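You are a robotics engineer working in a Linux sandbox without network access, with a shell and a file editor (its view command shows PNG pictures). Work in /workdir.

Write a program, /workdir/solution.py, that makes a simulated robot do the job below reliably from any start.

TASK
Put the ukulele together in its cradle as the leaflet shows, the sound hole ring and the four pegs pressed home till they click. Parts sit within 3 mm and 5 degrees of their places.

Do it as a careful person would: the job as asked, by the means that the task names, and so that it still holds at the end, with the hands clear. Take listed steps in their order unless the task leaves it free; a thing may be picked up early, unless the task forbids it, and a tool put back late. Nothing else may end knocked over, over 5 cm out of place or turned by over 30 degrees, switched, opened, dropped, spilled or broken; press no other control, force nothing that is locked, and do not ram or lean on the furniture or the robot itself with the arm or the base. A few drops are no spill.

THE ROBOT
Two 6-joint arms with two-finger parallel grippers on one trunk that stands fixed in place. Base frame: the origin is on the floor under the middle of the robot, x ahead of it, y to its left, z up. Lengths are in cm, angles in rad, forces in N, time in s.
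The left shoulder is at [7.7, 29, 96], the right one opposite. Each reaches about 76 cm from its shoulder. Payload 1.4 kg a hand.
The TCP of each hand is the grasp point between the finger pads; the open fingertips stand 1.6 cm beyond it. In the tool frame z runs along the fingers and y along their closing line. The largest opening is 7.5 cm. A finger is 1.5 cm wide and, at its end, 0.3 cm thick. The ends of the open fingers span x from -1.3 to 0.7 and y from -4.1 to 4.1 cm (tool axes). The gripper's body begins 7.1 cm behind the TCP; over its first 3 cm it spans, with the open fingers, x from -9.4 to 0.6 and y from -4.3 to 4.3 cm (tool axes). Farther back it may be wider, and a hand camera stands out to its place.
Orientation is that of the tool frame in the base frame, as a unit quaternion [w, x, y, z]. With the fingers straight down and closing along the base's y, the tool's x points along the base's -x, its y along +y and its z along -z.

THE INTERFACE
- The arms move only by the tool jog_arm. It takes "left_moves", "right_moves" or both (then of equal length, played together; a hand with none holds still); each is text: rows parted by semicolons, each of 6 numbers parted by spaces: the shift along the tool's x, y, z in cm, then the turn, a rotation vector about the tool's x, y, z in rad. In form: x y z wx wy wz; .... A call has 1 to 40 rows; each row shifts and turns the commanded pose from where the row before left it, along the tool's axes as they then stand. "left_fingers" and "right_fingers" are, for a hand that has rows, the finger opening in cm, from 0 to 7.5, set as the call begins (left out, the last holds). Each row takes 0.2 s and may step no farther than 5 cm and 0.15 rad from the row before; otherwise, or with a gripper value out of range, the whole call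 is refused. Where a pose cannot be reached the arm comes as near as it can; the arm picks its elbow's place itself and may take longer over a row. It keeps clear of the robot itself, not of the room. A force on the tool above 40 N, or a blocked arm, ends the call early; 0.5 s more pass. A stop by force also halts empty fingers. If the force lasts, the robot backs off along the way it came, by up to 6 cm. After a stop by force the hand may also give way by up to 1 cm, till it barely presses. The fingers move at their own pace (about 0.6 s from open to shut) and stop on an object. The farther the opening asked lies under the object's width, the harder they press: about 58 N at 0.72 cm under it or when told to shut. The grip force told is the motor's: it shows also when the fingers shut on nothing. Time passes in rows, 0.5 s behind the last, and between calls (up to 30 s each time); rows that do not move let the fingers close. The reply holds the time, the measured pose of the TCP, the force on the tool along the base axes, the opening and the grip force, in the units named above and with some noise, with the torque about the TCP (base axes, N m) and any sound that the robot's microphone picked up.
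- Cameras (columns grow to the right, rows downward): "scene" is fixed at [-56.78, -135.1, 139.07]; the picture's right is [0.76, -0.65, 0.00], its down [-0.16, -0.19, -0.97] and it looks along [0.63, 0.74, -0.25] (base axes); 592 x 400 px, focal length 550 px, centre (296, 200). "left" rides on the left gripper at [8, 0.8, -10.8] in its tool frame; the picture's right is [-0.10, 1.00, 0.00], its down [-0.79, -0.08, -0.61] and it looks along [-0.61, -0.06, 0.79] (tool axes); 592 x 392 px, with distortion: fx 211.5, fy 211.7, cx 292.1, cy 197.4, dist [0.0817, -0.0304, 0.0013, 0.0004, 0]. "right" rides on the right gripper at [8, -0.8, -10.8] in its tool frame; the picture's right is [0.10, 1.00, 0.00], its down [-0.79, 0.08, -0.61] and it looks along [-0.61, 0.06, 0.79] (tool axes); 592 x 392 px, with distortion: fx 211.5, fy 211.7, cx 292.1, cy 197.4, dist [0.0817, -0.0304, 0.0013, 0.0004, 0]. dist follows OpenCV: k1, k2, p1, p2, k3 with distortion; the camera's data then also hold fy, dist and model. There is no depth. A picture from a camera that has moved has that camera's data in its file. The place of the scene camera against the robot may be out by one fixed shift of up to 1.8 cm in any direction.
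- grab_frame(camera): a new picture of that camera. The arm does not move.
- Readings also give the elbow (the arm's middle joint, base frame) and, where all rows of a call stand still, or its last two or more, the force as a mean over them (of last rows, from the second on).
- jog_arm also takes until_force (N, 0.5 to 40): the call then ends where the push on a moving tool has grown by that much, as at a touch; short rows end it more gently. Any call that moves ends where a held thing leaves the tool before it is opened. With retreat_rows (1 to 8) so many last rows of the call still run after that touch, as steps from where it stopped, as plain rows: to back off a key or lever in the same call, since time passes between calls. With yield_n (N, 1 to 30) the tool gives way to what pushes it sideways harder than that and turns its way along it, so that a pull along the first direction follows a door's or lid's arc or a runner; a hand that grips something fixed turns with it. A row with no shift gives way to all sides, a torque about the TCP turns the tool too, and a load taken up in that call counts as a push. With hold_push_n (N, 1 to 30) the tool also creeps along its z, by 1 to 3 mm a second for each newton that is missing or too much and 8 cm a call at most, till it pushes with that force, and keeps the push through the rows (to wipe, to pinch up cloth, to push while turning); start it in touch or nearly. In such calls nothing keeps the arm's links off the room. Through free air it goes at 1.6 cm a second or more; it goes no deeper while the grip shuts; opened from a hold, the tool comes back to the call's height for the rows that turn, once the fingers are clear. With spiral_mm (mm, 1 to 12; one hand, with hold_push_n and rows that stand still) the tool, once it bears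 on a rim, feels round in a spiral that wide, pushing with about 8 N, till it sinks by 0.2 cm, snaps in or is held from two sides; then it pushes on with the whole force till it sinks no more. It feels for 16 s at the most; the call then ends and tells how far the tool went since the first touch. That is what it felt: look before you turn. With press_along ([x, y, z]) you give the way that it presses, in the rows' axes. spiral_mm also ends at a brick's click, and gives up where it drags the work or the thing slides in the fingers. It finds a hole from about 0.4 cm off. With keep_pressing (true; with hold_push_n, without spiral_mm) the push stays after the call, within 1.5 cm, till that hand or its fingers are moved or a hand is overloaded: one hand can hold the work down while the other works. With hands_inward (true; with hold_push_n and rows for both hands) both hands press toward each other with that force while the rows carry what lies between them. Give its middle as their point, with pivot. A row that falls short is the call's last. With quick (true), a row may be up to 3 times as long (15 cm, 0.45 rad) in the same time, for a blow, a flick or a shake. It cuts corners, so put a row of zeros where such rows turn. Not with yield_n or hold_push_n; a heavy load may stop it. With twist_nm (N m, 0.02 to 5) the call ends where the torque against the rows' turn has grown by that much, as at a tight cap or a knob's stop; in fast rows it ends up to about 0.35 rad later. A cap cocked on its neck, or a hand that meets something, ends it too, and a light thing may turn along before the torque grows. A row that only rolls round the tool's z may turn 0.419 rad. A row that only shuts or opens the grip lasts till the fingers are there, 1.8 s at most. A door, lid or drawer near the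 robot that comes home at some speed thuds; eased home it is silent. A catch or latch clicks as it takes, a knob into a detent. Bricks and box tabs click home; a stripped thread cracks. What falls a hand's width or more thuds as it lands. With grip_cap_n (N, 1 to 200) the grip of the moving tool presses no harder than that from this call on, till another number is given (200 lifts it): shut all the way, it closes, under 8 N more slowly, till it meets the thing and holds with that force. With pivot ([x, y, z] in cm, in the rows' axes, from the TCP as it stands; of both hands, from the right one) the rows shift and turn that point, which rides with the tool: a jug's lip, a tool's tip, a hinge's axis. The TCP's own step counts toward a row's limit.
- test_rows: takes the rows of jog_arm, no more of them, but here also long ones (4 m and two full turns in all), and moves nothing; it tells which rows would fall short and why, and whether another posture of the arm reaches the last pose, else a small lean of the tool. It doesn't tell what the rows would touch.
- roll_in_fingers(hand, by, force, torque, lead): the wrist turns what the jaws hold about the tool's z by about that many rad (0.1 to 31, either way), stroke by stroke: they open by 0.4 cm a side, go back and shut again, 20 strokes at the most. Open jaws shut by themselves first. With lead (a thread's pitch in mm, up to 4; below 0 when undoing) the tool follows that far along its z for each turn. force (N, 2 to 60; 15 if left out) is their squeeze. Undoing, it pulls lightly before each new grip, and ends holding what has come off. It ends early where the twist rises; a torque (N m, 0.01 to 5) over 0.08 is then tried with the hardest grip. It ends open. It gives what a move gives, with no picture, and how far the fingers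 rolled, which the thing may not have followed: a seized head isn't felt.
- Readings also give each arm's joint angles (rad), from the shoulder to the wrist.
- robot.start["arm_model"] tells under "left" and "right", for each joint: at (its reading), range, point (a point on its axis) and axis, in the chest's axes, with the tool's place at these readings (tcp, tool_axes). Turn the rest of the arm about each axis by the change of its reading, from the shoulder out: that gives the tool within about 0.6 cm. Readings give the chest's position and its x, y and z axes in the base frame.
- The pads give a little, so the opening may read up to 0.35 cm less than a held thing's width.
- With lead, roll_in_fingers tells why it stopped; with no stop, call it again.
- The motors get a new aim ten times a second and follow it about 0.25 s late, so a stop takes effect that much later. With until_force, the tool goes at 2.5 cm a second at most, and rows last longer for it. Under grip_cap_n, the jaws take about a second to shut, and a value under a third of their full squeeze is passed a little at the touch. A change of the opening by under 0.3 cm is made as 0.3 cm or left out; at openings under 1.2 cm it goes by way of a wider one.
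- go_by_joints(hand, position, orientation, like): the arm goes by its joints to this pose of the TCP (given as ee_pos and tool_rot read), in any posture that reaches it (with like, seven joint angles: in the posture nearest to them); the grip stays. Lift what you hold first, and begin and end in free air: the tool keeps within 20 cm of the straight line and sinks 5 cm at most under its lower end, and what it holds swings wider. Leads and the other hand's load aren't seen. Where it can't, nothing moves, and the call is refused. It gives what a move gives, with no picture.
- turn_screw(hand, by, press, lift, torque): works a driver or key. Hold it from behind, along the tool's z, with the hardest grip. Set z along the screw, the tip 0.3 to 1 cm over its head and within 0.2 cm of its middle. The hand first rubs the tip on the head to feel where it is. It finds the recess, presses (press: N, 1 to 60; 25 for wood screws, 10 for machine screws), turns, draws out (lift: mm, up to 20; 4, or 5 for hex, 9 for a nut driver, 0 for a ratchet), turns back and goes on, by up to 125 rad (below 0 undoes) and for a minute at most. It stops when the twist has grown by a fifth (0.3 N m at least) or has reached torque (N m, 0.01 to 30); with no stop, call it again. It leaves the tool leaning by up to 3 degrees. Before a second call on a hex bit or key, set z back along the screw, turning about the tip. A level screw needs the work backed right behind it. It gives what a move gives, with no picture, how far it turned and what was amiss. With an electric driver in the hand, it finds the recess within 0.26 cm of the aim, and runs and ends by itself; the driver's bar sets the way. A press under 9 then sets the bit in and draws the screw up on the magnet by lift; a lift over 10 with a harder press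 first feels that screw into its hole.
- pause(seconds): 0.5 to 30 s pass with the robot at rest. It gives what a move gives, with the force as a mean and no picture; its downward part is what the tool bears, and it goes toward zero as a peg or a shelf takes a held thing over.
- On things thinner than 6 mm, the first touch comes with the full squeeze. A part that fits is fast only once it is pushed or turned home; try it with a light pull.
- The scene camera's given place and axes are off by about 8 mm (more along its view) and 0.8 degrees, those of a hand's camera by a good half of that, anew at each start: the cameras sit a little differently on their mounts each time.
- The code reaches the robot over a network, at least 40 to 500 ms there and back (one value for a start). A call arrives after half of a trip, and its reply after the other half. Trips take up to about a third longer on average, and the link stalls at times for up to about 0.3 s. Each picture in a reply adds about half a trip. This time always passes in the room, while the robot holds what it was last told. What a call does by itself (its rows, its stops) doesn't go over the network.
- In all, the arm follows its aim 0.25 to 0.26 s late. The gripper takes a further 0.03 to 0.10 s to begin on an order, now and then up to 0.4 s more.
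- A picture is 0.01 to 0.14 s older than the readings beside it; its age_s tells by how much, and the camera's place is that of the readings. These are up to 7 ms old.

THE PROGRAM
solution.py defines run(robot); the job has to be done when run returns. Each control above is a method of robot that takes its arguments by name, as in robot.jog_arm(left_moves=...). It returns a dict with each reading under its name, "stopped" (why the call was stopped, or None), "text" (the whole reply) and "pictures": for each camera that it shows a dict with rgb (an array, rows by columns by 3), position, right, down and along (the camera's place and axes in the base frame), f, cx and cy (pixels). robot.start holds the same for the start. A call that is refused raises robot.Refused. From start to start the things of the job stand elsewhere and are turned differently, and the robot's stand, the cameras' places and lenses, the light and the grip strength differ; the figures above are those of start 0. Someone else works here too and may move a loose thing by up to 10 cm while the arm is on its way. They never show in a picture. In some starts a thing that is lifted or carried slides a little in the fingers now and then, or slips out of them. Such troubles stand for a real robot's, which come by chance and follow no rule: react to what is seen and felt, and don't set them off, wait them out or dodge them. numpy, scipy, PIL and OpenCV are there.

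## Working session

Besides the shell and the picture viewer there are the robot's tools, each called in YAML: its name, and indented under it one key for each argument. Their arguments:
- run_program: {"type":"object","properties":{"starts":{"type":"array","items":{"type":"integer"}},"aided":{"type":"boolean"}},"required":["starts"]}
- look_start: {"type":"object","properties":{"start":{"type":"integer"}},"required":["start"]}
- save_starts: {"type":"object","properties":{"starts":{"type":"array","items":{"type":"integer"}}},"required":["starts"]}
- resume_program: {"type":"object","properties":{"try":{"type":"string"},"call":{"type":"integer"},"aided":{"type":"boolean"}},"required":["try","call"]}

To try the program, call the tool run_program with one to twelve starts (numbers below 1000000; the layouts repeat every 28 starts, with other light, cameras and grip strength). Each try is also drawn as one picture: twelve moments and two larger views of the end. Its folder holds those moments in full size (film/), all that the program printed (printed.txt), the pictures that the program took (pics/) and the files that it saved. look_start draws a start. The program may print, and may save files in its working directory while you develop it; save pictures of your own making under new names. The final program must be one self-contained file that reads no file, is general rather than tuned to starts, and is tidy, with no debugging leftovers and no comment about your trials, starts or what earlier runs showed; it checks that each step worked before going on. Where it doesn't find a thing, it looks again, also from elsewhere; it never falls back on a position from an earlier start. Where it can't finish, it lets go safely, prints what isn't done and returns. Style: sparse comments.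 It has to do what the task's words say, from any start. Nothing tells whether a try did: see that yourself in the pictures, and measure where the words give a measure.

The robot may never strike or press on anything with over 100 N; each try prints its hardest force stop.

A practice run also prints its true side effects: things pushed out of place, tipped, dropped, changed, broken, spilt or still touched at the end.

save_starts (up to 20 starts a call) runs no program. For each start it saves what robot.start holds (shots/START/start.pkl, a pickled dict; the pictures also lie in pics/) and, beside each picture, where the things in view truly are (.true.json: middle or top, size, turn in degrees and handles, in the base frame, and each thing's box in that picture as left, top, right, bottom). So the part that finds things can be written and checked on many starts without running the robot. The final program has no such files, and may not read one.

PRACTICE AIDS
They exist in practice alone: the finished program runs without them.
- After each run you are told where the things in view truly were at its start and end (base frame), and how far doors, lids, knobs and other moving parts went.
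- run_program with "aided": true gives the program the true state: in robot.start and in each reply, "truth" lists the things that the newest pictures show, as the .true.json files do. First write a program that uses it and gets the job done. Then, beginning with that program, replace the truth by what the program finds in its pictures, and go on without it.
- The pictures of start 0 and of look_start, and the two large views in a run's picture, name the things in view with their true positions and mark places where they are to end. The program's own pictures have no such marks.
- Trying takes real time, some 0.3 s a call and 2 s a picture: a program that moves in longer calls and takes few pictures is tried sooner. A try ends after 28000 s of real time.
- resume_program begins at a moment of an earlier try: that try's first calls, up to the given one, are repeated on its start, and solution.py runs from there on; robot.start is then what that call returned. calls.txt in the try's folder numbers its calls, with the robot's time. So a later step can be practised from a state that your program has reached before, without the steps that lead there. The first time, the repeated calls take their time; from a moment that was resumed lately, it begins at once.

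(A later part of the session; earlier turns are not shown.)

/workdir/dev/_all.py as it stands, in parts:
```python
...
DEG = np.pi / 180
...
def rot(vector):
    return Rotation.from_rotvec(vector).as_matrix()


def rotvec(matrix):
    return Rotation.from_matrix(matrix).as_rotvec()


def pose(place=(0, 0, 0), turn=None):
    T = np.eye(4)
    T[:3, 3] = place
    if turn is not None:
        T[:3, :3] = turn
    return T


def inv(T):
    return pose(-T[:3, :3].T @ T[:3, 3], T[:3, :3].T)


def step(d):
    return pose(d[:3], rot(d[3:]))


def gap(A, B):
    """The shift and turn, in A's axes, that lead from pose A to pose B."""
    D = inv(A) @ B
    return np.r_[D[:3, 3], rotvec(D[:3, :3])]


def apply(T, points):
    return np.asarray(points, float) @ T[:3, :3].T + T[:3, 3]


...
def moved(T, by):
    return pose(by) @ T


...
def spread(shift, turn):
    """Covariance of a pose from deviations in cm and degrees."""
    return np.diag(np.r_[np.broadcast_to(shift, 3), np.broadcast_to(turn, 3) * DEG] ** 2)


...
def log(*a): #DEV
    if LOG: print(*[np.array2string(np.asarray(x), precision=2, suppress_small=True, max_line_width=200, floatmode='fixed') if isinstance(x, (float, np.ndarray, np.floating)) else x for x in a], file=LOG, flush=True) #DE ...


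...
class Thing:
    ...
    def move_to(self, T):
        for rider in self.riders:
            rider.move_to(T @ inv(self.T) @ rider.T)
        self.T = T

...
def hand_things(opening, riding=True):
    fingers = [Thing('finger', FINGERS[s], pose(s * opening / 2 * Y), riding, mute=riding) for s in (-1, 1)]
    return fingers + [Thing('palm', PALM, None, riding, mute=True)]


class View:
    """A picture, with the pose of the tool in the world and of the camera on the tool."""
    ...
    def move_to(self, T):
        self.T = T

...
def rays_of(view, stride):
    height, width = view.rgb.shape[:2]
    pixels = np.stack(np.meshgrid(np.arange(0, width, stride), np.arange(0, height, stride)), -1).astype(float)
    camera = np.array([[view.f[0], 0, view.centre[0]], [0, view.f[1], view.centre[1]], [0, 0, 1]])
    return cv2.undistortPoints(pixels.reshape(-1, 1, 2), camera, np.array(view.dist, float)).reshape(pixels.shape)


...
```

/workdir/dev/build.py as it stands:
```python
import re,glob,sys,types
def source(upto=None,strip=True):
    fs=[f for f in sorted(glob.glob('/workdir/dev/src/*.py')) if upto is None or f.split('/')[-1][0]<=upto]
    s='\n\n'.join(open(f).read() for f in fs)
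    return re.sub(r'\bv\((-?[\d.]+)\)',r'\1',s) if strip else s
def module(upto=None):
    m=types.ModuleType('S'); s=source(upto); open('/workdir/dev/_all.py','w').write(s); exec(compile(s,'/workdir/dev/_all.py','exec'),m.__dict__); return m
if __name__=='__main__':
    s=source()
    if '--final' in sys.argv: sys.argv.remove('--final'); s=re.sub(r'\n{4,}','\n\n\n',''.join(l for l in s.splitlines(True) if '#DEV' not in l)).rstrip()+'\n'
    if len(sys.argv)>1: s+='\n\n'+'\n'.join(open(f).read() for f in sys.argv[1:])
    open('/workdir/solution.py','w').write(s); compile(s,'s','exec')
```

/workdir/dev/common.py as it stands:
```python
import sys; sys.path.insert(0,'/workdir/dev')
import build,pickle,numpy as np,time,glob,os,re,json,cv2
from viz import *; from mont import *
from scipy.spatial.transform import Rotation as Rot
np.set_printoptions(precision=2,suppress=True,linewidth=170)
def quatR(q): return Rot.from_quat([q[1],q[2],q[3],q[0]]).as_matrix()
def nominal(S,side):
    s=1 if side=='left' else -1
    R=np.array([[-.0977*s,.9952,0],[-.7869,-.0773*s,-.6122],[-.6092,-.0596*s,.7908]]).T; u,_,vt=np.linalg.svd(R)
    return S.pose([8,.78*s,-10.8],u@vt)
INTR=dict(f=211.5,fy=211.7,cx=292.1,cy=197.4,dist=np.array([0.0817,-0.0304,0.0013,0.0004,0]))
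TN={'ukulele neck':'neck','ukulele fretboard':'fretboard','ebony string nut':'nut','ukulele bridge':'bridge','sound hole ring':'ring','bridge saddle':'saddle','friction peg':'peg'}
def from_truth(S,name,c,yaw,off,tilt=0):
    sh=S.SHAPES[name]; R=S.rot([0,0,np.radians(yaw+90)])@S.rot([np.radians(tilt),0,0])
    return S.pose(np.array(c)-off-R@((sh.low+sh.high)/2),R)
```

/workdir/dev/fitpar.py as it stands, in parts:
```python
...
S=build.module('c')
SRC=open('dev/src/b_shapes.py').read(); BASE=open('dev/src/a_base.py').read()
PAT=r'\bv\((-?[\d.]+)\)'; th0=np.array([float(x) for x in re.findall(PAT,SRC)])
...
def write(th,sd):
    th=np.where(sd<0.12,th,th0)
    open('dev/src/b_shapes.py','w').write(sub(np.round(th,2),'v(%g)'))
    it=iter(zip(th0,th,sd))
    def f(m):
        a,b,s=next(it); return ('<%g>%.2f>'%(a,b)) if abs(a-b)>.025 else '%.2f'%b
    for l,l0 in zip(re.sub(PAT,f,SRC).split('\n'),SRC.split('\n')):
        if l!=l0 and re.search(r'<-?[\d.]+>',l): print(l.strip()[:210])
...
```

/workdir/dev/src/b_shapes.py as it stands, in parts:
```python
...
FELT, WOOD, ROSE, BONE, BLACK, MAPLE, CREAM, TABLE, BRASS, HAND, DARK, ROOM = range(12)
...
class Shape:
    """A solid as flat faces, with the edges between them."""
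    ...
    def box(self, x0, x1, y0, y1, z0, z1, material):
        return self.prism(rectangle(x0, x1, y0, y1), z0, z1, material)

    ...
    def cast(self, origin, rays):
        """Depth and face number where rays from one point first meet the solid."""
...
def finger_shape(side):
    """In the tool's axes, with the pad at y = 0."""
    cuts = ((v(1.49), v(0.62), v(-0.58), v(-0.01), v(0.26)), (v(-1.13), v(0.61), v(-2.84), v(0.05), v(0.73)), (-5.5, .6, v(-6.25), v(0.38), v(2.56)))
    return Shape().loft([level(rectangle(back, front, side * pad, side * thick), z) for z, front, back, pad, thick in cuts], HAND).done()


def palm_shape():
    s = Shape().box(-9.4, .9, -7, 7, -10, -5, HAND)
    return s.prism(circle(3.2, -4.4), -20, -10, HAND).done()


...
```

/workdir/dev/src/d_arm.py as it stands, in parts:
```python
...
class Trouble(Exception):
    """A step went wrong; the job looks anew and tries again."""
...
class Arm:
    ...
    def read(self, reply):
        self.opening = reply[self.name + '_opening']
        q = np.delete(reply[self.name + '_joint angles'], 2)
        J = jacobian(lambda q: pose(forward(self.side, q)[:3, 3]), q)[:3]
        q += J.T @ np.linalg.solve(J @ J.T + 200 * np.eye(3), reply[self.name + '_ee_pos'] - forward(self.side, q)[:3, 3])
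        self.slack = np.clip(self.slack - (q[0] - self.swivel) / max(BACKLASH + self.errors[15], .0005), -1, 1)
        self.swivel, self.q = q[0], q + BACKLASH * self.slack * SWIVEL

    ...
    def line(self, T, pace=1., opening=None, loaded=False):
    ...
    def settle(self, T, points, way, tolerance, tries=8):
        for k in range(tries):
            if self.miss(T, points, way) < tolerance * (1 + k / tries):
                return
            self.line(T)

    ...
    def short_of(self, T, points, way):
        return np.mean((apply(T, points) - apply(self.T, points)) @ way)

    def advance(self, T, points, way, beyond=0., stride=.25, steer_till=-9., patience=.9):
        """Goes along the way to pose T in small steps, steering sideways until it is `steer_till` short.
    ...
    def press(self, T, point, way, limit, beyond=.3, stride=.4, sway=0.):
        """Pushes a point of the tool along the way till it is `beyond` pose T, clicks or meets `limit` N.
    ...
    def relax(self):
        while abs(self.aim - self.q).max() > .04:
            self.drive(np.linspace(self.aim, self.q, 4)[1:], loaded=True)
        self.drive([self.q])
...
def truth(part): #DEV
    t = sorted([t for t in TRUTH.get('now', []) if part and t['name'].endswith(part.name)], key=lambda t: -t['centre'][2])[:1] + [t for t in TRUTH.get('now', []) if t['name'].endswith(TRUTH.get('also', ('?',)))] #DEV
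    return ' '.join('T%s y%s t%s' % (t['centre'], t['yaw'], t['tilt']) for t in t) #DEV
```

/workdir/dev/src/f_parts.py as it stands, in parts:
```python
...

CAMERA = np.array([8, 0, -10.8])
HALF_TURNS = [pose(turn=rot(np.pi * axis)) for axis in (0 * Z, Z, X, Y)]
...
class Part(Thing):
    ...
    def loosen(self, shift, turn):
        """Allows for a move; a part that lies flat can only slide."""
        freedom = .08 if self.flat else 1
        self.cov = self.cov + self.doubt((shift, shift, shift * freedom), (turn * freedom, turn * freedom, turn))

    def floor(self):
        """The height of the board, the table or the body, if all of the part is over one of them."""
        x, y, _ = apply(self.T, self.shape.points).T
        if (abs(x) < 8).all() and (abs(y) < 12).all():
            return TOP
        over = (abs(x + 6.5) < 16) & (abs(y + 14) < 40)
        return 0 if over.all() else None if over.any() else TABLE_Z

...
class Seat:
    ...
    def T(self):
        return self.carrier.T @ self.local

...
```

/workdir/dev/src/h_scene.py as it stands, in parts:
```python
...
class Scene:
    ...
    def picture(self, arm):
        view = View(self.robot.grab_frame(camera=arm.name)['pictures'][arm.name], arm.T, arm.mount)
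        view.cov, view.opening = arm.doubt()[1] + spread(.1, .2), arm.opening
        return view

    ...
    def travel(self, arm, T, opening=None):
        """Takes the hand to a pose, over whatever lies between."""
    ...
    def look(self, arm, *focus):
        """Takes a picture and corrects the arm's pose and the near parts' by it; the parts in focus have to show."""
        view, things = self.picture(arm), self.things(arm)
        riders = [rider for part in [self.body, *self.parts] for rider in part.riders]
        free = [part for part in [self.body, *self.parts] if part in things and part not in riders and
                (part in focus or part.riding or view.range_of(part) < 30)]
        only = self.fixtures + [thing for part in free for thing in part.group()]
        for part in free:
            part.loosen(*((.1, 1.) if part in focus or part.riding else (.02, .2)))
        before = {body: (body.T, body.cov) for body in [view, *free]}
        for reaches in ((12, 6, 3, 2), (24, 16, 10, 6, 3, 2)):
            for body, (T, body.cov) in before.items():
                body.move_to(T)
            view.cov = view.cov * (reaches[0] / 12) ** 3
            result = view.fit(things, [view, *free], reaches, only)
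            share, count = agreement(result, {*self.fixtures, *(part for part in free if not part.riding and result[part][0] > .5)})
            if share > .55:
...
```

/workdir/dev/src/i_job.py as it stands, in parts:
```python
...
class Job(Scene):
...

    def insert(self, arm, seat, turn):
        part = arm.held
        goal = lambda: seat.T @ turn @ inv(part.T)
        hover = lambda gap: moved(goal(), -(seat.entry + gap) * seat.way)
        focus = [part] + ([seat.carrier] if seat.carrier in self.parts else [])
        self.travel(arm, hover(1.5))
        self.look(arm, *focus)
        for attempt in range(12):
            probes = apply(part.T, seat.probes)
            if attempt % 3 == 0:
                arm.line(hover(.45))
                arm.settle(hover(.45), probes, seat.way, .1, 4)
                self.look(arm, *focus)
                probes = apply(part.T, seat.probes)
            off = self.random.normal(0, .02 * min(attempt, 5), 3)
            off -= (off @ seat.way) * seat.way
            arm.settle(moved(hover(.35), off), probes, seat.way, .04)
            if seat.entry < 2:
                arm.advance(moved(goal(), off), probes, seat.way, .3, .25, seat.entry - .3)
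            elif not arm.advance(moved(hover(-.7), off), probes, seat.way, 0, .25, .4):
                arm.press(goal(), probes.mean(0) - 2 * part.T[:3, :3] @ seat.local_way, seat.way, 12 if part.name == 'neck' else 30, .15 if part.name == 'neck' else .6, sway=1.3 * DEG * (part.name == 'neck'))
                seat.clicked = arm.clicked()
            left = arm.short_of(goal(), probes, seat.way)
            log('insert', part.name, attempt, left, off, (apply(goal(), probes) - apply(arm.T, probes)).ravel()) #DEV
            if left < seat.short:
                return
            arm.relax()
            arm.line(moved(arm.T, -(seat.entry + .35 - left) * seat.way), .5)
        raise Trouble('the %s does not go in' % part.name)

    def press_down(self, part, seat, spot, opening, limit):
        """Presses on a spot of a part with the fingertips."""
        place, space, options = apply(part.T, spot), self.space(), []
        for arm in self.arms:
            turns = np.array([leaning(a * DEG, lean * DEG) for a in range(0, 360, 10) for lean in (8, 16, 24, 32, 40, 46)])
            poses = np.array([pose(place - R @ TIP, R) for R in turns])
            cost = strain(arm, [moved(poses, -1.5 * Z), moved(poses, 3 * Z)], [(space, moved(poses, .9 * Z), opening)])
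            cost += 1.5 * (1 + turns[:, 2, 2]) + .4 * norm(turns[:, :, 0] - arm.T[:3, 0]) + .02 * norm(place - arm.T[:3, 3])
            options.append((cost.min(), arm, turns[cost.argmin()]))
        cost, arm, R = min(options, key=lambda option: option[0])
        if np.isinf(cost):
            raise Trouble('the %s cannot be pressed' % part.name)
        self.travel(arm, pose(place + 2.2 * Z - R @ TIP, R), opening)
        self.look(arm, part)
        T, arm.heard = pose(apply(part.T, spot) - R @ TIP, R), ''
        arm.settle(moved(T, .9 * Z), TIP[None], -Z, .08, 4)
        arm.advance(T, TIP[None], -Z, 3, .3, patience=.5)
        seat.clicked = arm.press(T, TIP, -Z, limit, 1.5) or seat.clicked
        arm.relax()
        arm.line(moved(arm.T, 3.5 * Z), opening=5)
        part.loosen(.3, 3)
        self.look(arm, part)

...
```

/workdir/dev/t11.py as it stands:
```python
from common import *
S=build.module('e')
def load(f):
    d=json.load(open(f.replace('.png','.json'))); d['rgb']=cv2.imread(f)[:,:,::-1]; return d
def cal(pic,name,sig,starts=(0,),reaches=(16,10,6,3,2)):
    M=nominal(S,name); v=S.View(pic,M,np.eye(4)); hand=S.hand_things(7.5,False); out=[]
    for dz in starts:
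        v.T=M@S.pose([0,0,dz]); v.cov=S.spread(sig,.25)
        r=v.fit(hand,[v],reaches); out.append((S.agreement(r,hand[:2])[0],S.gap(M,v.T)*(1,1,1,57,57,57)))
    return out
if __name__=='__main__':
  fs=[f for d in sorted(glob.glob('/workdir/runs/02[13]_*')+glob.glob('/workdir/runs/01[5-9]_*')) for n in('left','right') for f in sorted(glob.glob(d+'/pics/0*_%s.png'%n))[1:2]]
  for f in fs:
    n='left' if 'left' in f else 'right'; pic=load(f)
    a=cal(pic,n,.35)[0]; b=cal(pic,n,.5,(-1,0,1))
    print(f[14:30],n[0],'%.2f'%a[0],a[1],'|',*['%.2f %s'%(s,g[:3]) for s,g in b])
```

```bash
cd /workdir; sed 's/  */ /g' runs/026_start1/log.txt | grep -v '^ snap' | cut -c1-210 | awk '{ if ($1=="adv") {last=$0} else { if (last!="") print last; last=""; print } }' | head -70
```

```text
ROUTE peg 0.03 right lean/tilt [-7.50 0.00] [-6.51 0.00 1.27] True
travel right (np.int64(4), 0, 6) [ -6.69 -51.47 8.31]
look right 0.85 511 [-0.24 -0.43 -0.15 0.84 -0.16 -0.02] neck 0.00 5 peg 0.88 59 peg 0.87 53 peg 0.93 67 peg 0.94 68
look right 0.80 594 [-0.13 -0.03 -0.10 0.13 0.20 0.14] neck 0.00 0 peg 0.89 67 peg 0.93 62 peg 0.96 77 peg 0.94 81
 adv -0.14 0.15 [-0.18 -0.04 -0.01] [-0.43 0.00 0.04]
gripped peg 1.90 1.79 [-0.00 0.01 0.05 -0.03 0.04 -0.46]
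look right 0.80 551 [-0.03 0.00 0.11 -0.01 0.14 -0.01] neck 0.00 0 peg 0.83 57 peg 0.92 71 peg 0.95 76 peg 0.96 81
travel right (np.int64(4), 0, 3) [-11.37 -32.62 5.76]
look right 0.84 499 [ 0.21 -0.36 -0.12 0.20 0.71 -0.56] body 0.90 105 neck 0.79 30 peg 0.88 61 peg 0.84 62 peg 0.83 12
look right 0.84 558 [-0.00 -0.04 -0.00 -0.01 0.07 0.06] body 0.91 98 neck 0.72 59 peg 0.88 61 peg 0.87 71 peg 1.00 33 peg 0.00 0
 adv 0.02 0.15 [ 0.00 -0.08 -0.04] [ 0.19 0.56 -0.21]
 press 0.48 3.69 [ 0.00 -0.09 -0.02] [-0.17 1.32 0.80] [-4.20 -0.50 -0.50] T[52.2, -20.1, 79.5] y-88.0 t88 T[58.2, -13.2, 78.7] y-89.0 t0 T[51.5, -1.0, 76.9] y-90.0 t0
 press 0.61 3.39 [ 0.00 -0.14 0.00] [-0.33 0.95 0.63] [1.00 0.90 0.60] T[52.5, -20.1, 79.4] y-89.0 t88 T[58.4, -13.2, 78.7] y-88.0 t0 T[51.5, -1.0, 76.9] y-90.0 t0
 press 1.07 3.36 [ 0.00 -0.15 -0.01] [-0.43 1.41 0.83] [-3.20 -0.50 -1.20] T[52.6, -20.1, 79.5] y-88.0 t87 T[58.4, -13.2, 78.7] y-88.0 t0 T[51.5, -1.0, 76.9] y-90.0 t0
 press 1.33 3.18 [ 0.00 -0.14 0.05] [-0.36 1.08 0.69] [-5.70 -0.60 0.40] T[52.7, -20.1, 79.5] y-88.0 t88 T[58.5, -13.2, 78.7] y-88.0 t0 T[51.5, -1.0, 76.9] y-90.0 t0
 press 1.79 3.15 [ 0.00 -0.15 0.05] [-0.41 1.29 0.68] [-5.90 -0.20 0.60] T[52.7, -20.1, 79.5] y-88.0 t87 T[58.5, -13.2, 78.7] y-88.0 t0 T[51.5, -1.0, 76.9] y-90.0 t0
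 press 2.27 3.13 [ 0.00 -0.17 0.07] [-0.47 1.30 0.67] [-4.20 -1.30 0.70] T[52.7, -20.1, 79.5] y-88.0 t87 T[58.5, -13.2, 78.7] y-88.0 t0 T[51.5, -1.0, 76.9] y-90.0 t0
 press 2.77 3.13 [ 0.00 -0.20 0.08] [-0.60 1.43 0.66] [-2.90 -0.30 2.00] T[52.7, -20.1, 79.5] y-88.0 t87 T[58.5, -13.2, 78.7] y-88.0 t0 T[51.5, -1.0, 76.9] y-90.0 t0
 press 3.25 3.12 [ 0.00 -0.20 0.08] [-0.60 1.41 0.66] [-4.70 0.70 1.40] T[52.7, -20.1, 79.5] y-88.0 t87 T[58.6, -13.2, 78.7] y-88.0 t0 T[51.5, -1.0, 76.9] y-90.0 t0
 press 3.71 3.09 [ 0.00 -0.19 0.10] [-0.62 1.42 0.77] [-3.30 0.30 0.90] T[52.7, -20.1, 79.6] y-88.0 t87 T[58.6, -13.2, 78.7] y-88.0 t0 T[51.5, -1.0, 76.9] y-90.0 t0
 press 4.20 3.08 [ 0.00 -0.20 0.10] [-0.62 1.41 0.77] [-6.80 0.60 0.40] T[52.7, -20.1, 79.6] y-88.0 t87 T[58.6, -13.2, 78.7] y-88.0 t0 T[51.5, -1.0, 76.9] y-90.0 t0
 press 4.68 3.06 [ 0.00 -0.21 0.11] [-0.59 1.39 0.74] [-9.10 -0.30 1.40] T[52.7, -20.1, 79.6] y-88.0 t87 T[58.6, -13.2, 78.7] y-88.0 t0 T[51.5, -1.0, 76.9] y-90.0 t0
 press 5.08 2.99 [ 0.00 -0.24 0.16] [-0.71 1.30 0.62] [-4.50 0.70 2.30] T[52.8, -20.1, 79.6] y-88.0 t87 T[58.6, -13.2, 78.7] y-88.0 t0 T[51.5, -1.0, 76.9] y-90.0 t0
 press 5.58 2.99 [ 0.00 -0.23 0.15] [-0.72 1.45 0.72] [-8.30 -1.10 2.20] T[52.8, -20.1, 79.6] y-88.0 t87 T[58.6, -13.2, 78.7] y-88.0 t0 T[51.5, -1.0, 76.9] y-90.0 t0
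 press 6.01 2.93 [ 0.00 -0.23 0.12] [-0.70 1.34 0.71] [-4.60 0.40 1.90] T[52.8, -20.1, 79.5] y-88.0 t87 T[58.6, -13.2, 78.7] y-88.0 t1 T[51.5, -1.0, 76.9] y-90.0 t0
 press 6.48 2.91 [ 0.00 -0.25 0.11] [-0.70 1.30 0.75] [-7.80 -0.90 1.10] T[52.8, -20.1, 79.6] y-88.0 t87 T[58.6, -13.2, 78.7] y-88.0 t1 T[51.5, -1.0, 76.9] y-90.0 t0
 press 6.96 2.89 [ 0.00 -0.25 0.13] [-0.70 1.26 0.74] [-8.80 -0.50 1.30] T[52.8, -20.1, 79.6] y-88.0 t87 T[58.6, -13.2, 78.8] y-88.0 t1 T[51.5, -1.0, 76.9] y-90.0 t0
 press 7.40 2.84 [ 0.00 -0.28 0.14] [-0.69 1.17 0.71] [-8.00 -0.70 1.10] T[52.9, -20.1, 79.6] y-88.0 t87 T[58.7, -13.2, 78.8] y-88.0 t1 T[51.5, -1.0, 76.9] y-90.0 t0
 press 7.85 2.80 [ 0.01 -0.30 0.18] [-0.80 1.21 0.70] [-8.30 -0.90 1.60] T[52.9, -20.1, 79.6] y-88.0 t87 T[58.7, -13.2, 78.8] y-88.0 t1 T[51.5, -1.0, 76.9] y-90.0 t0
 press 8.27 2.74 [ 0.00 -0.29 0.19] [-0.79 1.08 0.70] [-10.10 0.00 1.70] T[52.9, -20.1, 79.6] y-88.0 t87 T[58.7, -13.2, 78.8] y-87.0 t1 T[51.5, -1.0, 76.9] y-90.0 t0
 press 8.71 2.69 [ 0.00 -0.28 0.19] [-0.79 1.09 0.70] [-11.00 -1.30 1.70] T[53.0, -20.1, 79.6] y-88.0 t87 T[58.7, -13.2, 78.8] y-87.0 t2 T[51.5, -1.0, 76.9] y-90.0 t0
 press 9.12 2.62 [ 0.00 -0.29 0.19] [-0.75 1.02 0.66] [-9.90 -0.60 1.40] T[53.0, -20.1, 79.6] y-88.0 t87 T[58.8, -13.2, 78.9] y-87.0 t2 T[51.5, -1.0, 76.9] y-90.0 t0
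 press 9.56 2.57 [ 0.01 -0.31 0.21] [-0.77 1.10 0.64] [-11.80 -0.70 1.80] T[53.1, -20.1, 79.6] y-88.0 t87 T[58.8, -13.2, 78.9] y-87.0 t3 T[51.5, -1.0, 76.9] y-90.0 t0
 press 9.97 2.50 [ 0.01 -0.31 0.20] [-0.76 1.04 0.62] [-11.80 -0.30 1.50] T[53.1, -20.1, 79.6] y-88.0 t87 T[58.9, -13.2, 78.9] y-87.0 t4 T[51.5, -1.0, 76.9] y-90.0 t0
 press 10.43 2.46 [ 0.01 -0.32 0.21] [-0.83 1.02 0.73] [-13.70 -1.30 1.90] T[53.2, -20.1, 79.6] y-88.0 t87 T[58.9, -13.1, 79.0] y-87.0 t4 T[51.5, -1.0, 76.9] y-90.0 t0
 press 10.83 2.38 [ 0.01 -0.32 0.22] [-0.87 1.15 0.82] [-11.50 -0.70 1.80] T[53.2, -20.1, 79.6] y-88.0 t87 T[58.9, -13.1, 79.0] y-87.0 t4 T[51.5, -1.0, 76.9] y-90.0 t0
 press 11.29 2.35 [ 0.01 -0.36 0.24] [-0.99 1.19 0.70] [-14.00 -1.30 2.60] T[53.3, -20.1, 79.7] y-88.0 t87 T[58.9, -13.1, 79.0] y-87.0 t4 T[51.5, -1.0, 76.9] y-90.0 t0
 press 11.73 2.30 [ 0.01 -0.36 0.25] [-0.98 1.12 0.69] [-16.10 -2.30 1.50] T[53.3, -20.1, 79.7] y-88.0 t87 T[59.0, -13.1, 79.1] y-86.0 t4 T[51.5, -1.0, 76.9] y-90.0 t0
 press 12.12 2.20 [ 0.01 -0.38 0.31] [-0.95 1.06 0.74] [-12.30 -1.50 1.80] T[53.3, -20.1, 79.7] y-88.0 t87 T[59.0, -13.1, 79.1] y-86.0 t5 T[51.5, -1.0, 76.9] y-90.0 t0
 press 12.57 2.17 [ 0.01 -0.40 0.31] [-0.96 1.06 0.72] [-14.50 -1.10 2.60] T[53.4, -20.1, 79.7] y-88.0 t87 T[59.0, -13.1, 79.1] y-86.0 t5 T[51.5, -1.0, 76.9] y-90.0 t0
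 press 13.00 2.11 [ 0.01 -0.42 0.31] [-1.10 1.16 0.71] [-16.30 -2.30 2.10] T[53.4, -20.2, 79.7] y-88.0 t87 T[59.1, -13.1, 79.1] y-86.0 t5 T[51.6, -1.0, 76.9] y-90.0 t0
 press 13.44 2.06 [ 0.01 -0.42 0.31] [-1.08 1.06 0.70] [-16.30 -1.40 2.70] T[53.5, -20.2, 79.7] y-88.0 t87 T[59.1, -13.1, 79.2] y-86.0 t5 T[51.6, -1.0, 76.9] y-90.0 t0
 press 11.78 0.34 [ 0.01 -0.45 0.78] [-0.95 -2.29 0.40] [-15.90 -2.70 0.90] T[55.3, -20.2, 80.0] y-88.0 t91 T[60.5, -13.0, 79.7] y-83.0 t4 T[51.7, -1.0, 76.9] y-90.0 t0
 press 12.01 0.12 [ 0.01 -0.43 0.84] [-0.83 0.30 0.41] [-15.20 -0.70 3.40] T[55.5, -20.2, 80.2] y-88.0 t88 T[60.7, -13.0, 79.7] y-82.0 t4 T[51.7, -1.0, 76.9] y-90.0 t0
 press 12.34 -0.02 [ 0.01 -0.42 0.89] [-0.96 0.87 0.51] [-12.00 -0.20 3.60] T[55.6, -20.2, 80.3] y-88.0 t88 T[60.7, -13.0, 79.7] y-82.0 t3 T[51.7, -1.0, 76.9] y-90.0 t0
 press 12.75 -0.11 [ 0.01 -0.41 0.86] [-0.96 0.80 0.62] [-16.50 -1.00 2.30] T[55.7, -20.2, 80.3] y-88.0 t88 T[60.8, -13.0, 79.8] y-82.0 t3 T[51.7, -1.0, 76.9] y-90.0 t0
 press 13.10 -0.24 [ 0.01 -0.45 0.90] [-1.05 0.81 0.57] [-11.50 0.30 3.00] T[55.8, -20.2, 80.3] y-88.0 t88 T[60.9, -13.0, 79.8] y-82.0 t3 T[51.8, -1.0, 76.9] y-90.0 t0
 press 13.49 -0.34 [ 0.01 -0.45 0.90] [-1.03 0.68 0.55] [-15.60 -1.80 4.20] T[55.9, -20.2, 80.3] y-88.0 t88 T[61.0, -13.0, 79.8] y-82.0 t3 T[51.8, -1.0, 76.9] y-90.0 t0
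 press 13.46 -0.76 [ 0.01 -0.45 0.92] [-0.93 0.05 0.48] [-16.10 -1.10 1.70] T[56.3, -20.1, 80.3] y-88.0 t88 T[61.4, -13.0, 79.8] y-81.0 t2 T[52.1, -1.1, 76.9] y-89.0 t0
insert peg 0 -0.76 [0.00 0.00 0.00] [-0.78 0.42 -0.91]
look right 0.71 553 [ 0.80 0.17 -0.04 0.05 0.38 0.48] body 0.02 56 neck 0.14 205 peg 0.89 45 peg 0.93 84 peg 0.86 67 peg 0.77 12
 refit neck 0.14 0.18 0.51
HELD [-1.68 -0.18 -0.05 -0.54 4.92 1.07] T[55.1, -20.3, 79.7] y-88.0 t86 T[60.4, -13.0, 79.6] y-85.0 t2 T[52.1, -1.1, 76.9] y-89.0 t0
look right 0.61 659 [ 0.01 0.25 0.46 1.07 -0.39 -0.21] body 0.36 147 peg 0.16 63 peg 0.93 71 peg 0.90 57 peg 0.91 51
 refit peg 0.52 0.78 1.00
RELEASED peg [ 3.31 16.60] [ -3.25 -0.23 -1.20 -13.59 7.73 5.32] False
PLACED peg [ 3.31 16.60] [ -3.25 -0.23 -1.20 -13.59 7.73 5.32] False T[56.3, -35.0, 76.5] y-1.0 t90 T[60.3, -13.0, 79.6] y-85.0 t2 T[52.1, -1.1, 76.9] y-89.0 t0
CHECKPOINT 7 call 159 pics 7 t 173 backlash [3.53 0.93]
```

```bash
cd /workdir; ls runs/026_start1 runs/026_start1/pics | tr '\n' ' '; python - <<'E'
import cv2,numpy as np,glob
o=cv2.imread('/workdir/runs/026_start1/o005.jpg')
f=sorted(glob.glob('/workdir/runs/026_start1/pics/*right.png'))
print(f)
cv2.imwrite('/workdir/runs/m.jpg',o)
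E
```

```text
runs/026_start1: calls.txt ck7.pkl film film.png log.txt o001.jpg o002.jpg o003.jpg o004.jpg o005.jpg o006.jpg o007.jpg pics printed.txt solution.py trace.pkl  runs/026_start1/pics: 093_right.json 093_right.png 098_right.json 098_right.png 100_right.json 100_right.png 119_right.json 119_right.png 123_right.json 123_right.png 126_right.json 126_right.png 179_right.json 179_right.png 185_right.json 185_right.png ['/workdir/runs/026_start1/pics/093_right.png', '/workdir/runs/026_start1/pics/098_right.png', '/workdir/runs/026_start1/pics/100_right.png', '/workdir/runs/026_start1/pics/119_right.png', '/workdir/runs/026_start1/pics/123_right.png', '/workdir/runs/026_start1/pics/126_right.png', '/workdir/runs/026_start1/pics/179_right.png', '/workdir/runs/026_start1/pics/185_right.png']
```

View /workdir/runs/026_start1/o005.jpg

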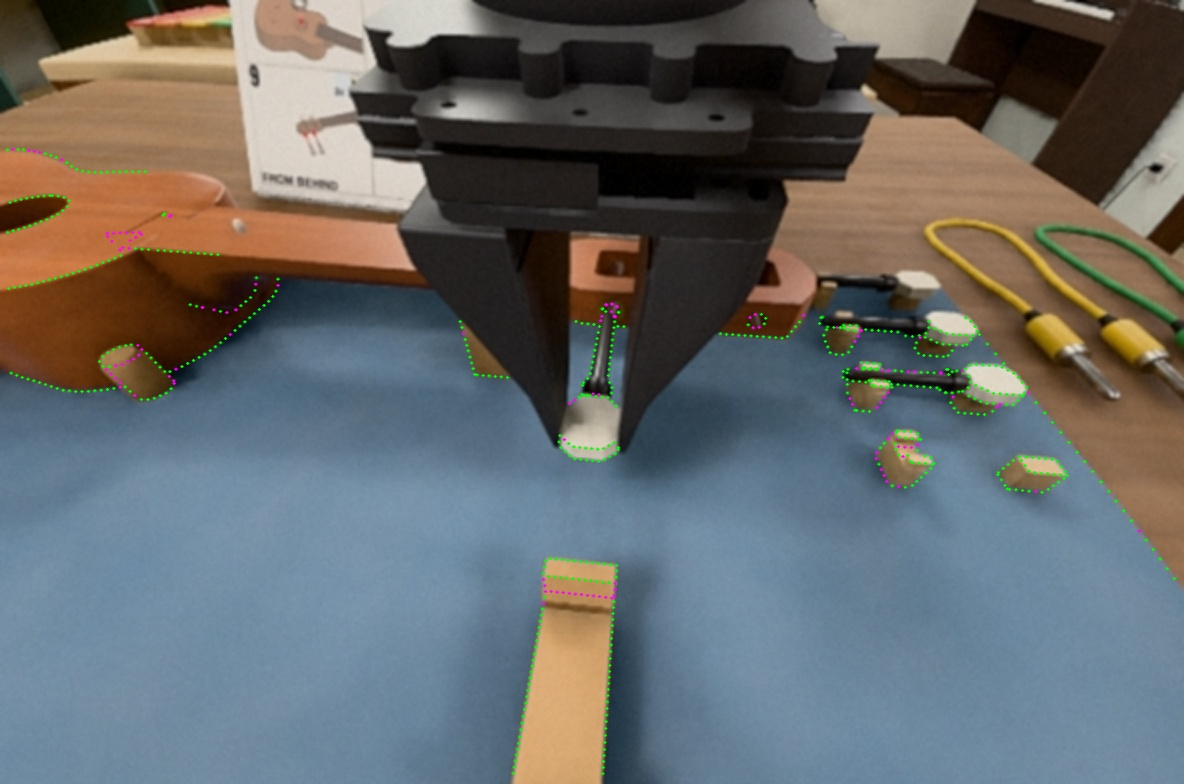

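```bash
cd /workdir; python - <<'E'
import cv2,numpy as np
ims=[]
for n in ('119','123','126'):
    im=cv2.imread('/workdir/runs/026_start1/pics/%s_right.png'%n)[::-1,::-1]
    ims.append(cv2.resize(im[100:240,240:420],None,fx=4,fy=4,interpolation=cv2.INTER_CUBIC))
cv2.imwrite('/workdir/runs/m.jpg',np.hstack(ims[1:]))
E
```

```text
(no output)
```

View /workdir/runs/m.jpg

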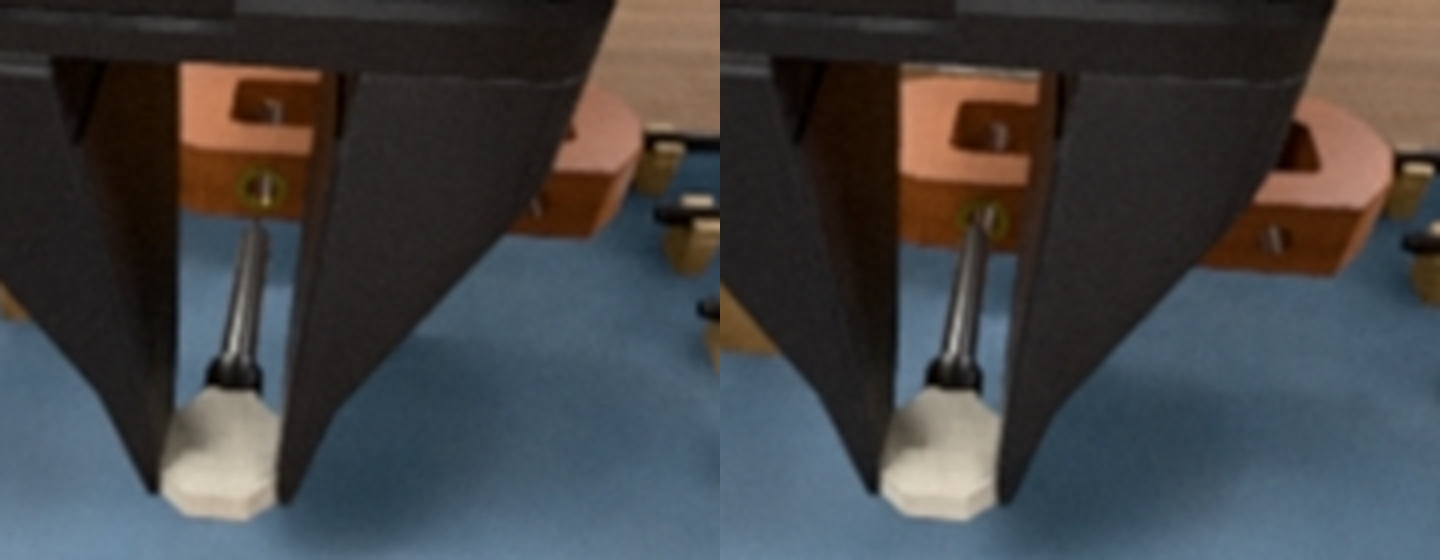

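```bash
cd /workdir/dev; cat > t13.py <<'E'
from t11 import *
S=build.module('f')
d=pickle.load(open('/workdir/runs/024_start1/ck1.pkl','rb')); M=d['arms'][1]['mount']
ims=[]
for f,op in (('026_start1/pics/126_right.png',1.79),('026_start1/pics/098_right.png',3.1),('024_start1/pics/'+sorted(x for x in os.listdir('/workdir/runs/024_start1/pics') if x.endswith('right.png'))[-3],4.26),('024_start1/pics/'+sorted(x for x in os.listdir('/workdir/runs/024_start1/pics') if x.endswith('right.png'))[1],7.5)):
    v=S.View(load('/workdir/runs/'+f),np.eye(4),M); u=S.rays_of(v,1); dep,own,_,_=v.cast(S.hand_things(op),u.reshape(-1,2))
    m=np.isfinite(dep).reshape(u.shape[:2]).astype(np.uint8); im=(255*(v.rgb/255)**.6).astype(np.uint8)[:,:,::-1].copy()
    im[cv2.morphologyEx(m,cv2.MORPH_GRADIENT,np.ones((2,2)))>0]=(0,255,0); ims.append(cv2.resize(im[::-1,::-1][:260,110:480],None,fx=2,fy=2))
cv2.imwrite('/workdir/runs/m.jpg',np.vstack([np.hstack(ims[:2]),np.hstack(ims[2:])]))
E
python - <<'E'
def sub(f,a,b,n=1):
    s=open(f).read(); assert a in s,(f,a); open(f,'w').write(s.replace(a,b,n))
sub('src/b_shapes.py',"    s = Shape().box(-9.4, .9, -7, 7, -10, -5, HAND)\n","    s = Shape().box(-9.4, .9, -6, 6, -10, -7, HAND)\n")
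sub('src/b_shapes.py',"(-5.5, .6, v(-6.25), v(0.38), v(2.56)))","(-5.5, .6, v(-6.25), v(0.38), v(2.56)), (-7.5, .6, -8.9, .3, 3.4))")
E
python t13.py
```

```text
(no output)
```

View /workdir/runs/m.jpg

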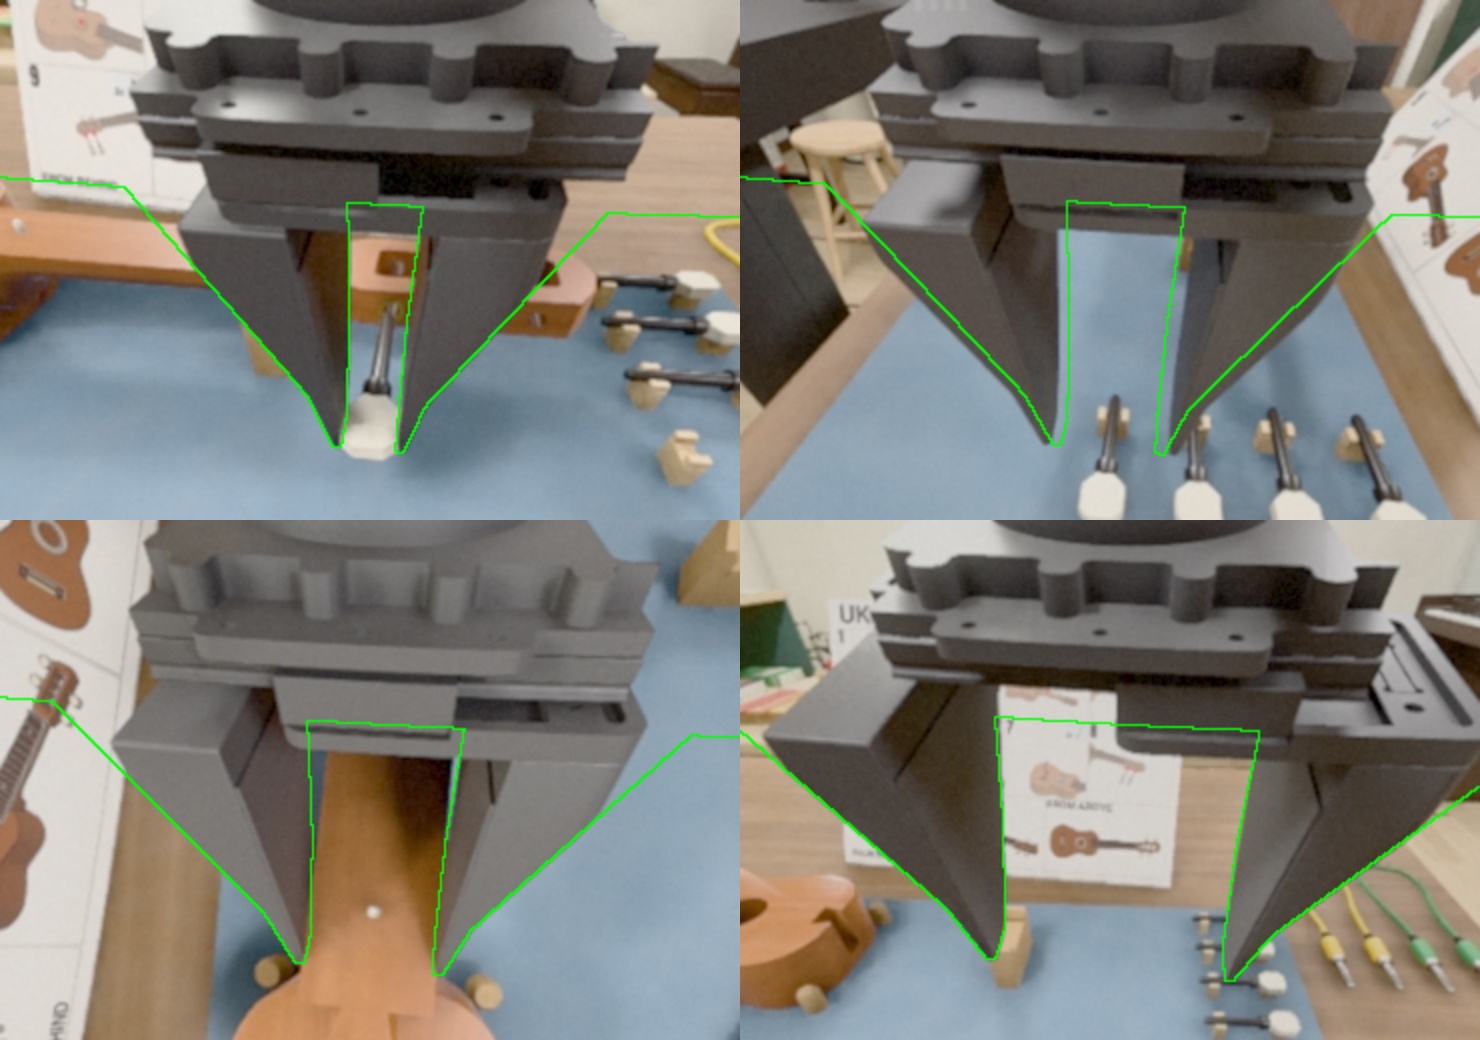

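```bash
cd /workdir/dev; python - <<'E'
def sub(f,a,b,n=1):
    s=open(f).read(); assert a in s,(f,a); open(f,'w').write(s.replace(a,b,n))
sub('src/b_shapes.py',"box(-9.4, .9, -6, 6, -10, -7, HAND)","box(-9.4, .9, -6.5, 6.5, -10, -6.25, HAND)")
sub('src/b_shapes.py',"(-5.5, .6, v(-6.25), v(0.38), v(2.56)), (-7.5, .6, -8.9, .3, 3.4))","(-5.5, .6, v(-6.25), v(0.38), v(2.56)))")
sub('src/f_parts.py','''    def floor(self):''','''    def expect(self, watched):
        """Allows for what the part may have done since the last picture."""
        if self.riding:
            A = np.block([[self.T[:3, :3].T, self.T[:3, :3].T @ np.cross(np.eye(3), PADS - self.T[:3, 3]).T], [np.zeros((3, 3)), self.T[:3, :3].T]])
            self.cov = self.cov + A @ spread((.1, .03, .1), (.7, 4, .7)) @ A.T
        elif self.seat:
            yaw = np.clip(gap(self.seat.T, self.T)[5], -2.5 * DEG, 2.5 * DEG)
            self.move_to(self.seat.T @ pose(turn=rot(yaw * Z)))
            self.cov = spread((.04, .08, .03), (.15, .6, 2 if watched else .4))
        else:
            self.loosen(*((.1, 1.) if watched else (.02, .2)))

    def floor(self):''')
sub('src/f_parts.py',"CAMERA = np.array([8, 0, -10.8])","PADS = np.array([0, 0, 1.2])")
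sub('src/h_scene.py',"            part.loosen(*((.1, 1.) if part in focus or part.riding else (.02, .2)))","            part.expect(part in focus)")
s=open('src/i_job.py').read()
i=s.index('    def insert('); j=s.index('    def press_down(')
s=s[:i]+'''    def insert(self, arm, seat, turn):
        part, deep = arm.held, seat.entry > 2
        goal = lambda: seat.T @ turn @ inv(part.T)
        hover = lambda gap: moved(goal(), -(seat.entry + gap) * seat.way)
        probes = lambda: apply(part.T, seat.probes)
        left = lambda: arm.short_of(goal(), probes(), seat.way)
        focus = [part] + ([seat.carrier] if seat.carrier in self.parts else [])
        self.travel(arm, hover(1.5))
        self.look(arm, *focus)
        for attempt in range(12):
            if attempt % 3 == 0 or deep:
                arm.line(hover(.45))
                arm.settle(hover(.45), probes(), seat.way, .1, 4)
                self.look(arm, *focus)
            off = self.random.normal(0, .02 * min(attempt, 5), 3)
            off -= (off @ seat.way) * seat.way
            arm.settle(moved(hover(.35), off), probes(), seat.way, .04)
            if deep:
                poke = .6 if part.name == 'neck' else .9
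                log('poke', off, truth(part)) #DEV
                arm.advance(moved(hover(-poke), off), probes(), seat.way, 0, .25, poke - .2)
                self.look(arm, *focus)
                log('poked', left(), gap(seat.T @ turn, arm.T @ part.T) * (1, 1, 1, 57, 57, 57), truth(part)) #DEV
                if left() < seat.entry - poke / 2:
                    middle = probes().mean(0) - 2 * part.T[:3, :3] @ seat.local_way
                    if part.name == 'neck':
                        arm.press(goal(), middle, seat.way, 7, .3, sway=1.3 * DEG)
                    else:
                        arm.press(goal(), middle, seat.way, 3.5, 2.5)
                        self.look(arm, *focus)
                        log('pushed', left(), gap(seat.T @ turn, arm.T @ part.T) * (1, 1, 1, 57, 57, 57), truth(part)) #DEV
                        if left() < seat.short:
                            arm.relax()
                            seat.clicked = arm.press(goal(), middle, seat.way, 12, 1.5, .7)
            else:
                arm.advance(moved(goal(), off), probes(), seat.way, .3, .25, seat.entry - .3)
            log('insert', part.name, attempt, left(), off, (apply(goal(), probes()) - apply(arm.T, probes())).ravel()) #DEV
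            if left() < seat.short:
                return
            arm.relax()
            arm.line(moved(arm.T, -(seat.entry + .35 - left()) * seat.way), .5)
        raise Trouble('the %s does not go in' % part.name)

'''+s[j:]
open('src/i_job.py','w').write(s)
E
cat > t14.py <<'E'
from common import *
S=build.module('f'); p=S.Part('peg'); p.riding=True; p.T=S.pose((3,1,2),S.rot([.3,.5,.2])); p.cov=np.zeros((6,6)); p.expect(1)
d=np.random.default_rng(0).multivariate_normal(np.zeros(6),p.cov,500); pad=S.apply(S.inv(p.T),S.PADS)
print(np.std([S.apply(p.T@S.step(x),pad) for x in d],0), np.std([S.rotvec((p.T@S.step(x)@S.inv(p.T))[:3,:3]) for x in d],0)*57)
E
python t14.py; python build.py run_a.py
```

```text
[0.15 0.08 0.43] [0.68 3.96 0.71]
```

```bash
cd /workdir/dev; sed -i 's/np.cross(np.eye(3), PADS - self.T\[:3, 3\]).T\]/np.cross(np.eye(3), PADS - self.T[:3, 3])]/' src/f_parts.py; python t14.py; python build.py run_a.py
cat > l.sh <<'E'
#!/bin/bash
# l.sh run-glob [head]
for d in /workdir/runs/$1; do echo == $d; cat $d/printed.txt | tail -3; sed 's/  */ /g; s/\[ /[/g' $d/log.txt | grep -v "^ snap\|^find\|^travel\|^located\|^mount\|${3:-^zzz}" | cut -c1-200 | awk '{ if ($1=="adv") {last=$0} else { if (last!="") print last; last=""; print } }' | head -${2:-70}; done
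E
chmod +x l.sh
```

```text
[0.1  0.03 0.1 ] [0.69 3.9  0.7 ]
```

resume_program:
  try: "024_start1"
  call: 76
  aided: true

```text
start 1: the program ran to its end; ended at 426 s after 286 calls; force stops 0; side effects: uk peg0 is still touched; picture: runs/027_start1/film.png
truly, at the start (base frame, cm): ukulele neck middle [41.5, -19.2, 77.2], turned -90.0 degrees; ukulele fretboard middle [40.0, 25.0, 76.0], turned -90.0 degrees; ebony string nut middle [54.5, 33.5, 76.2], turned -90.0 degrees; ukulele bridge middle [37.1, 1.3, 75.4], turned 152.0 degrees; bridge saddle middle [62.0, 29.3, 75.4], turned 18.0 degrees; sound hole ring middle [56.0, 39.3, 75.4], turned -36.0 degrees; friction peg middle [51.3, -35.0, 76.5], turned 0.0 degrees; friction peg middle [55.5, -35.0, 76.5], turned 0.0 degrees; friction peg middle [59.7, -35.0, 76.5], turned 0.0 degrees; friction peg middle [63.9, -35.0, 76.5], turned 0.0 degrees; blue patch plug middle [60.5, 43.2, 74.7], turned -90.0 degrees; blue patch plug middle [60.5, 47.4, 74.7], turned -90.0 degrees; red patch plug middle [60.5, 51.6, 74.7], turned -90.0 degrees
truly, at the end (base frame, cm): ukulele neck middle [58.6, -13.3, 78.7], turned -89.0 degrees; ukulele fretboard middle [40.0, 25.0, 76.0], turned -90.0 degrees; ukulele bridge middle [37.2, 1.3, 75.4], turned 152.0 degrees; bridge saddle middle [62.0, 29.3, 75.4], turned 18.0 degrees; sound hole ring middle [55.8, 39.0, 75.5], turned -40.0 degrees; friction peg middle [52.8, -20.5, 78.7], turned -86.0 degrees; friction peg middle [55.5, -35.0, 76.5], turned 0.0 degrees; friction peg middle [59.6, -35.0, 76.5], turned 0.0 degrees; friction peg middle [63.8, -35.0, 76.5], turned 0.0 degrees; ukulele work board middle [51.5, -1.0, 76.9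], turned -90.0 degrees; yellow patch plug middle [60.5, -45.2, 74.7], turned -90.0 degrees; yellow patch plug middle [60.5, -49.4, 74.7], turned -90.0 degrees; ukulele kit leaflet middle [83.3, -9.4, 87.3], turned -95.0 degrees; yellow pedal lead middle [71.4, -47.3, 74.3]; ukulele body middle [58.0, 12.9, 78.0], turned -89.0 degrees; green pedal lead middle [71.4, -55.7, 74.3]
Traceback (most recent call last):
  File "solution.py", line 1660, in run
    job.fit_part(part,seat); save(k+1)
    ~~~~~~~~~~~~^^^^^^^^^^^
  File "solution.py", line 1613, in fit_part
    self.insert(arm, *route.target)
    ~~~~~~~~~~~^^^^^^^^^^^^^^^^^^^^
  File "solution.py", line 1569, in insert
    raise Trouble('the %s does not go in' % part.name)
<run_path>.Trouble: the peg does not go in
```

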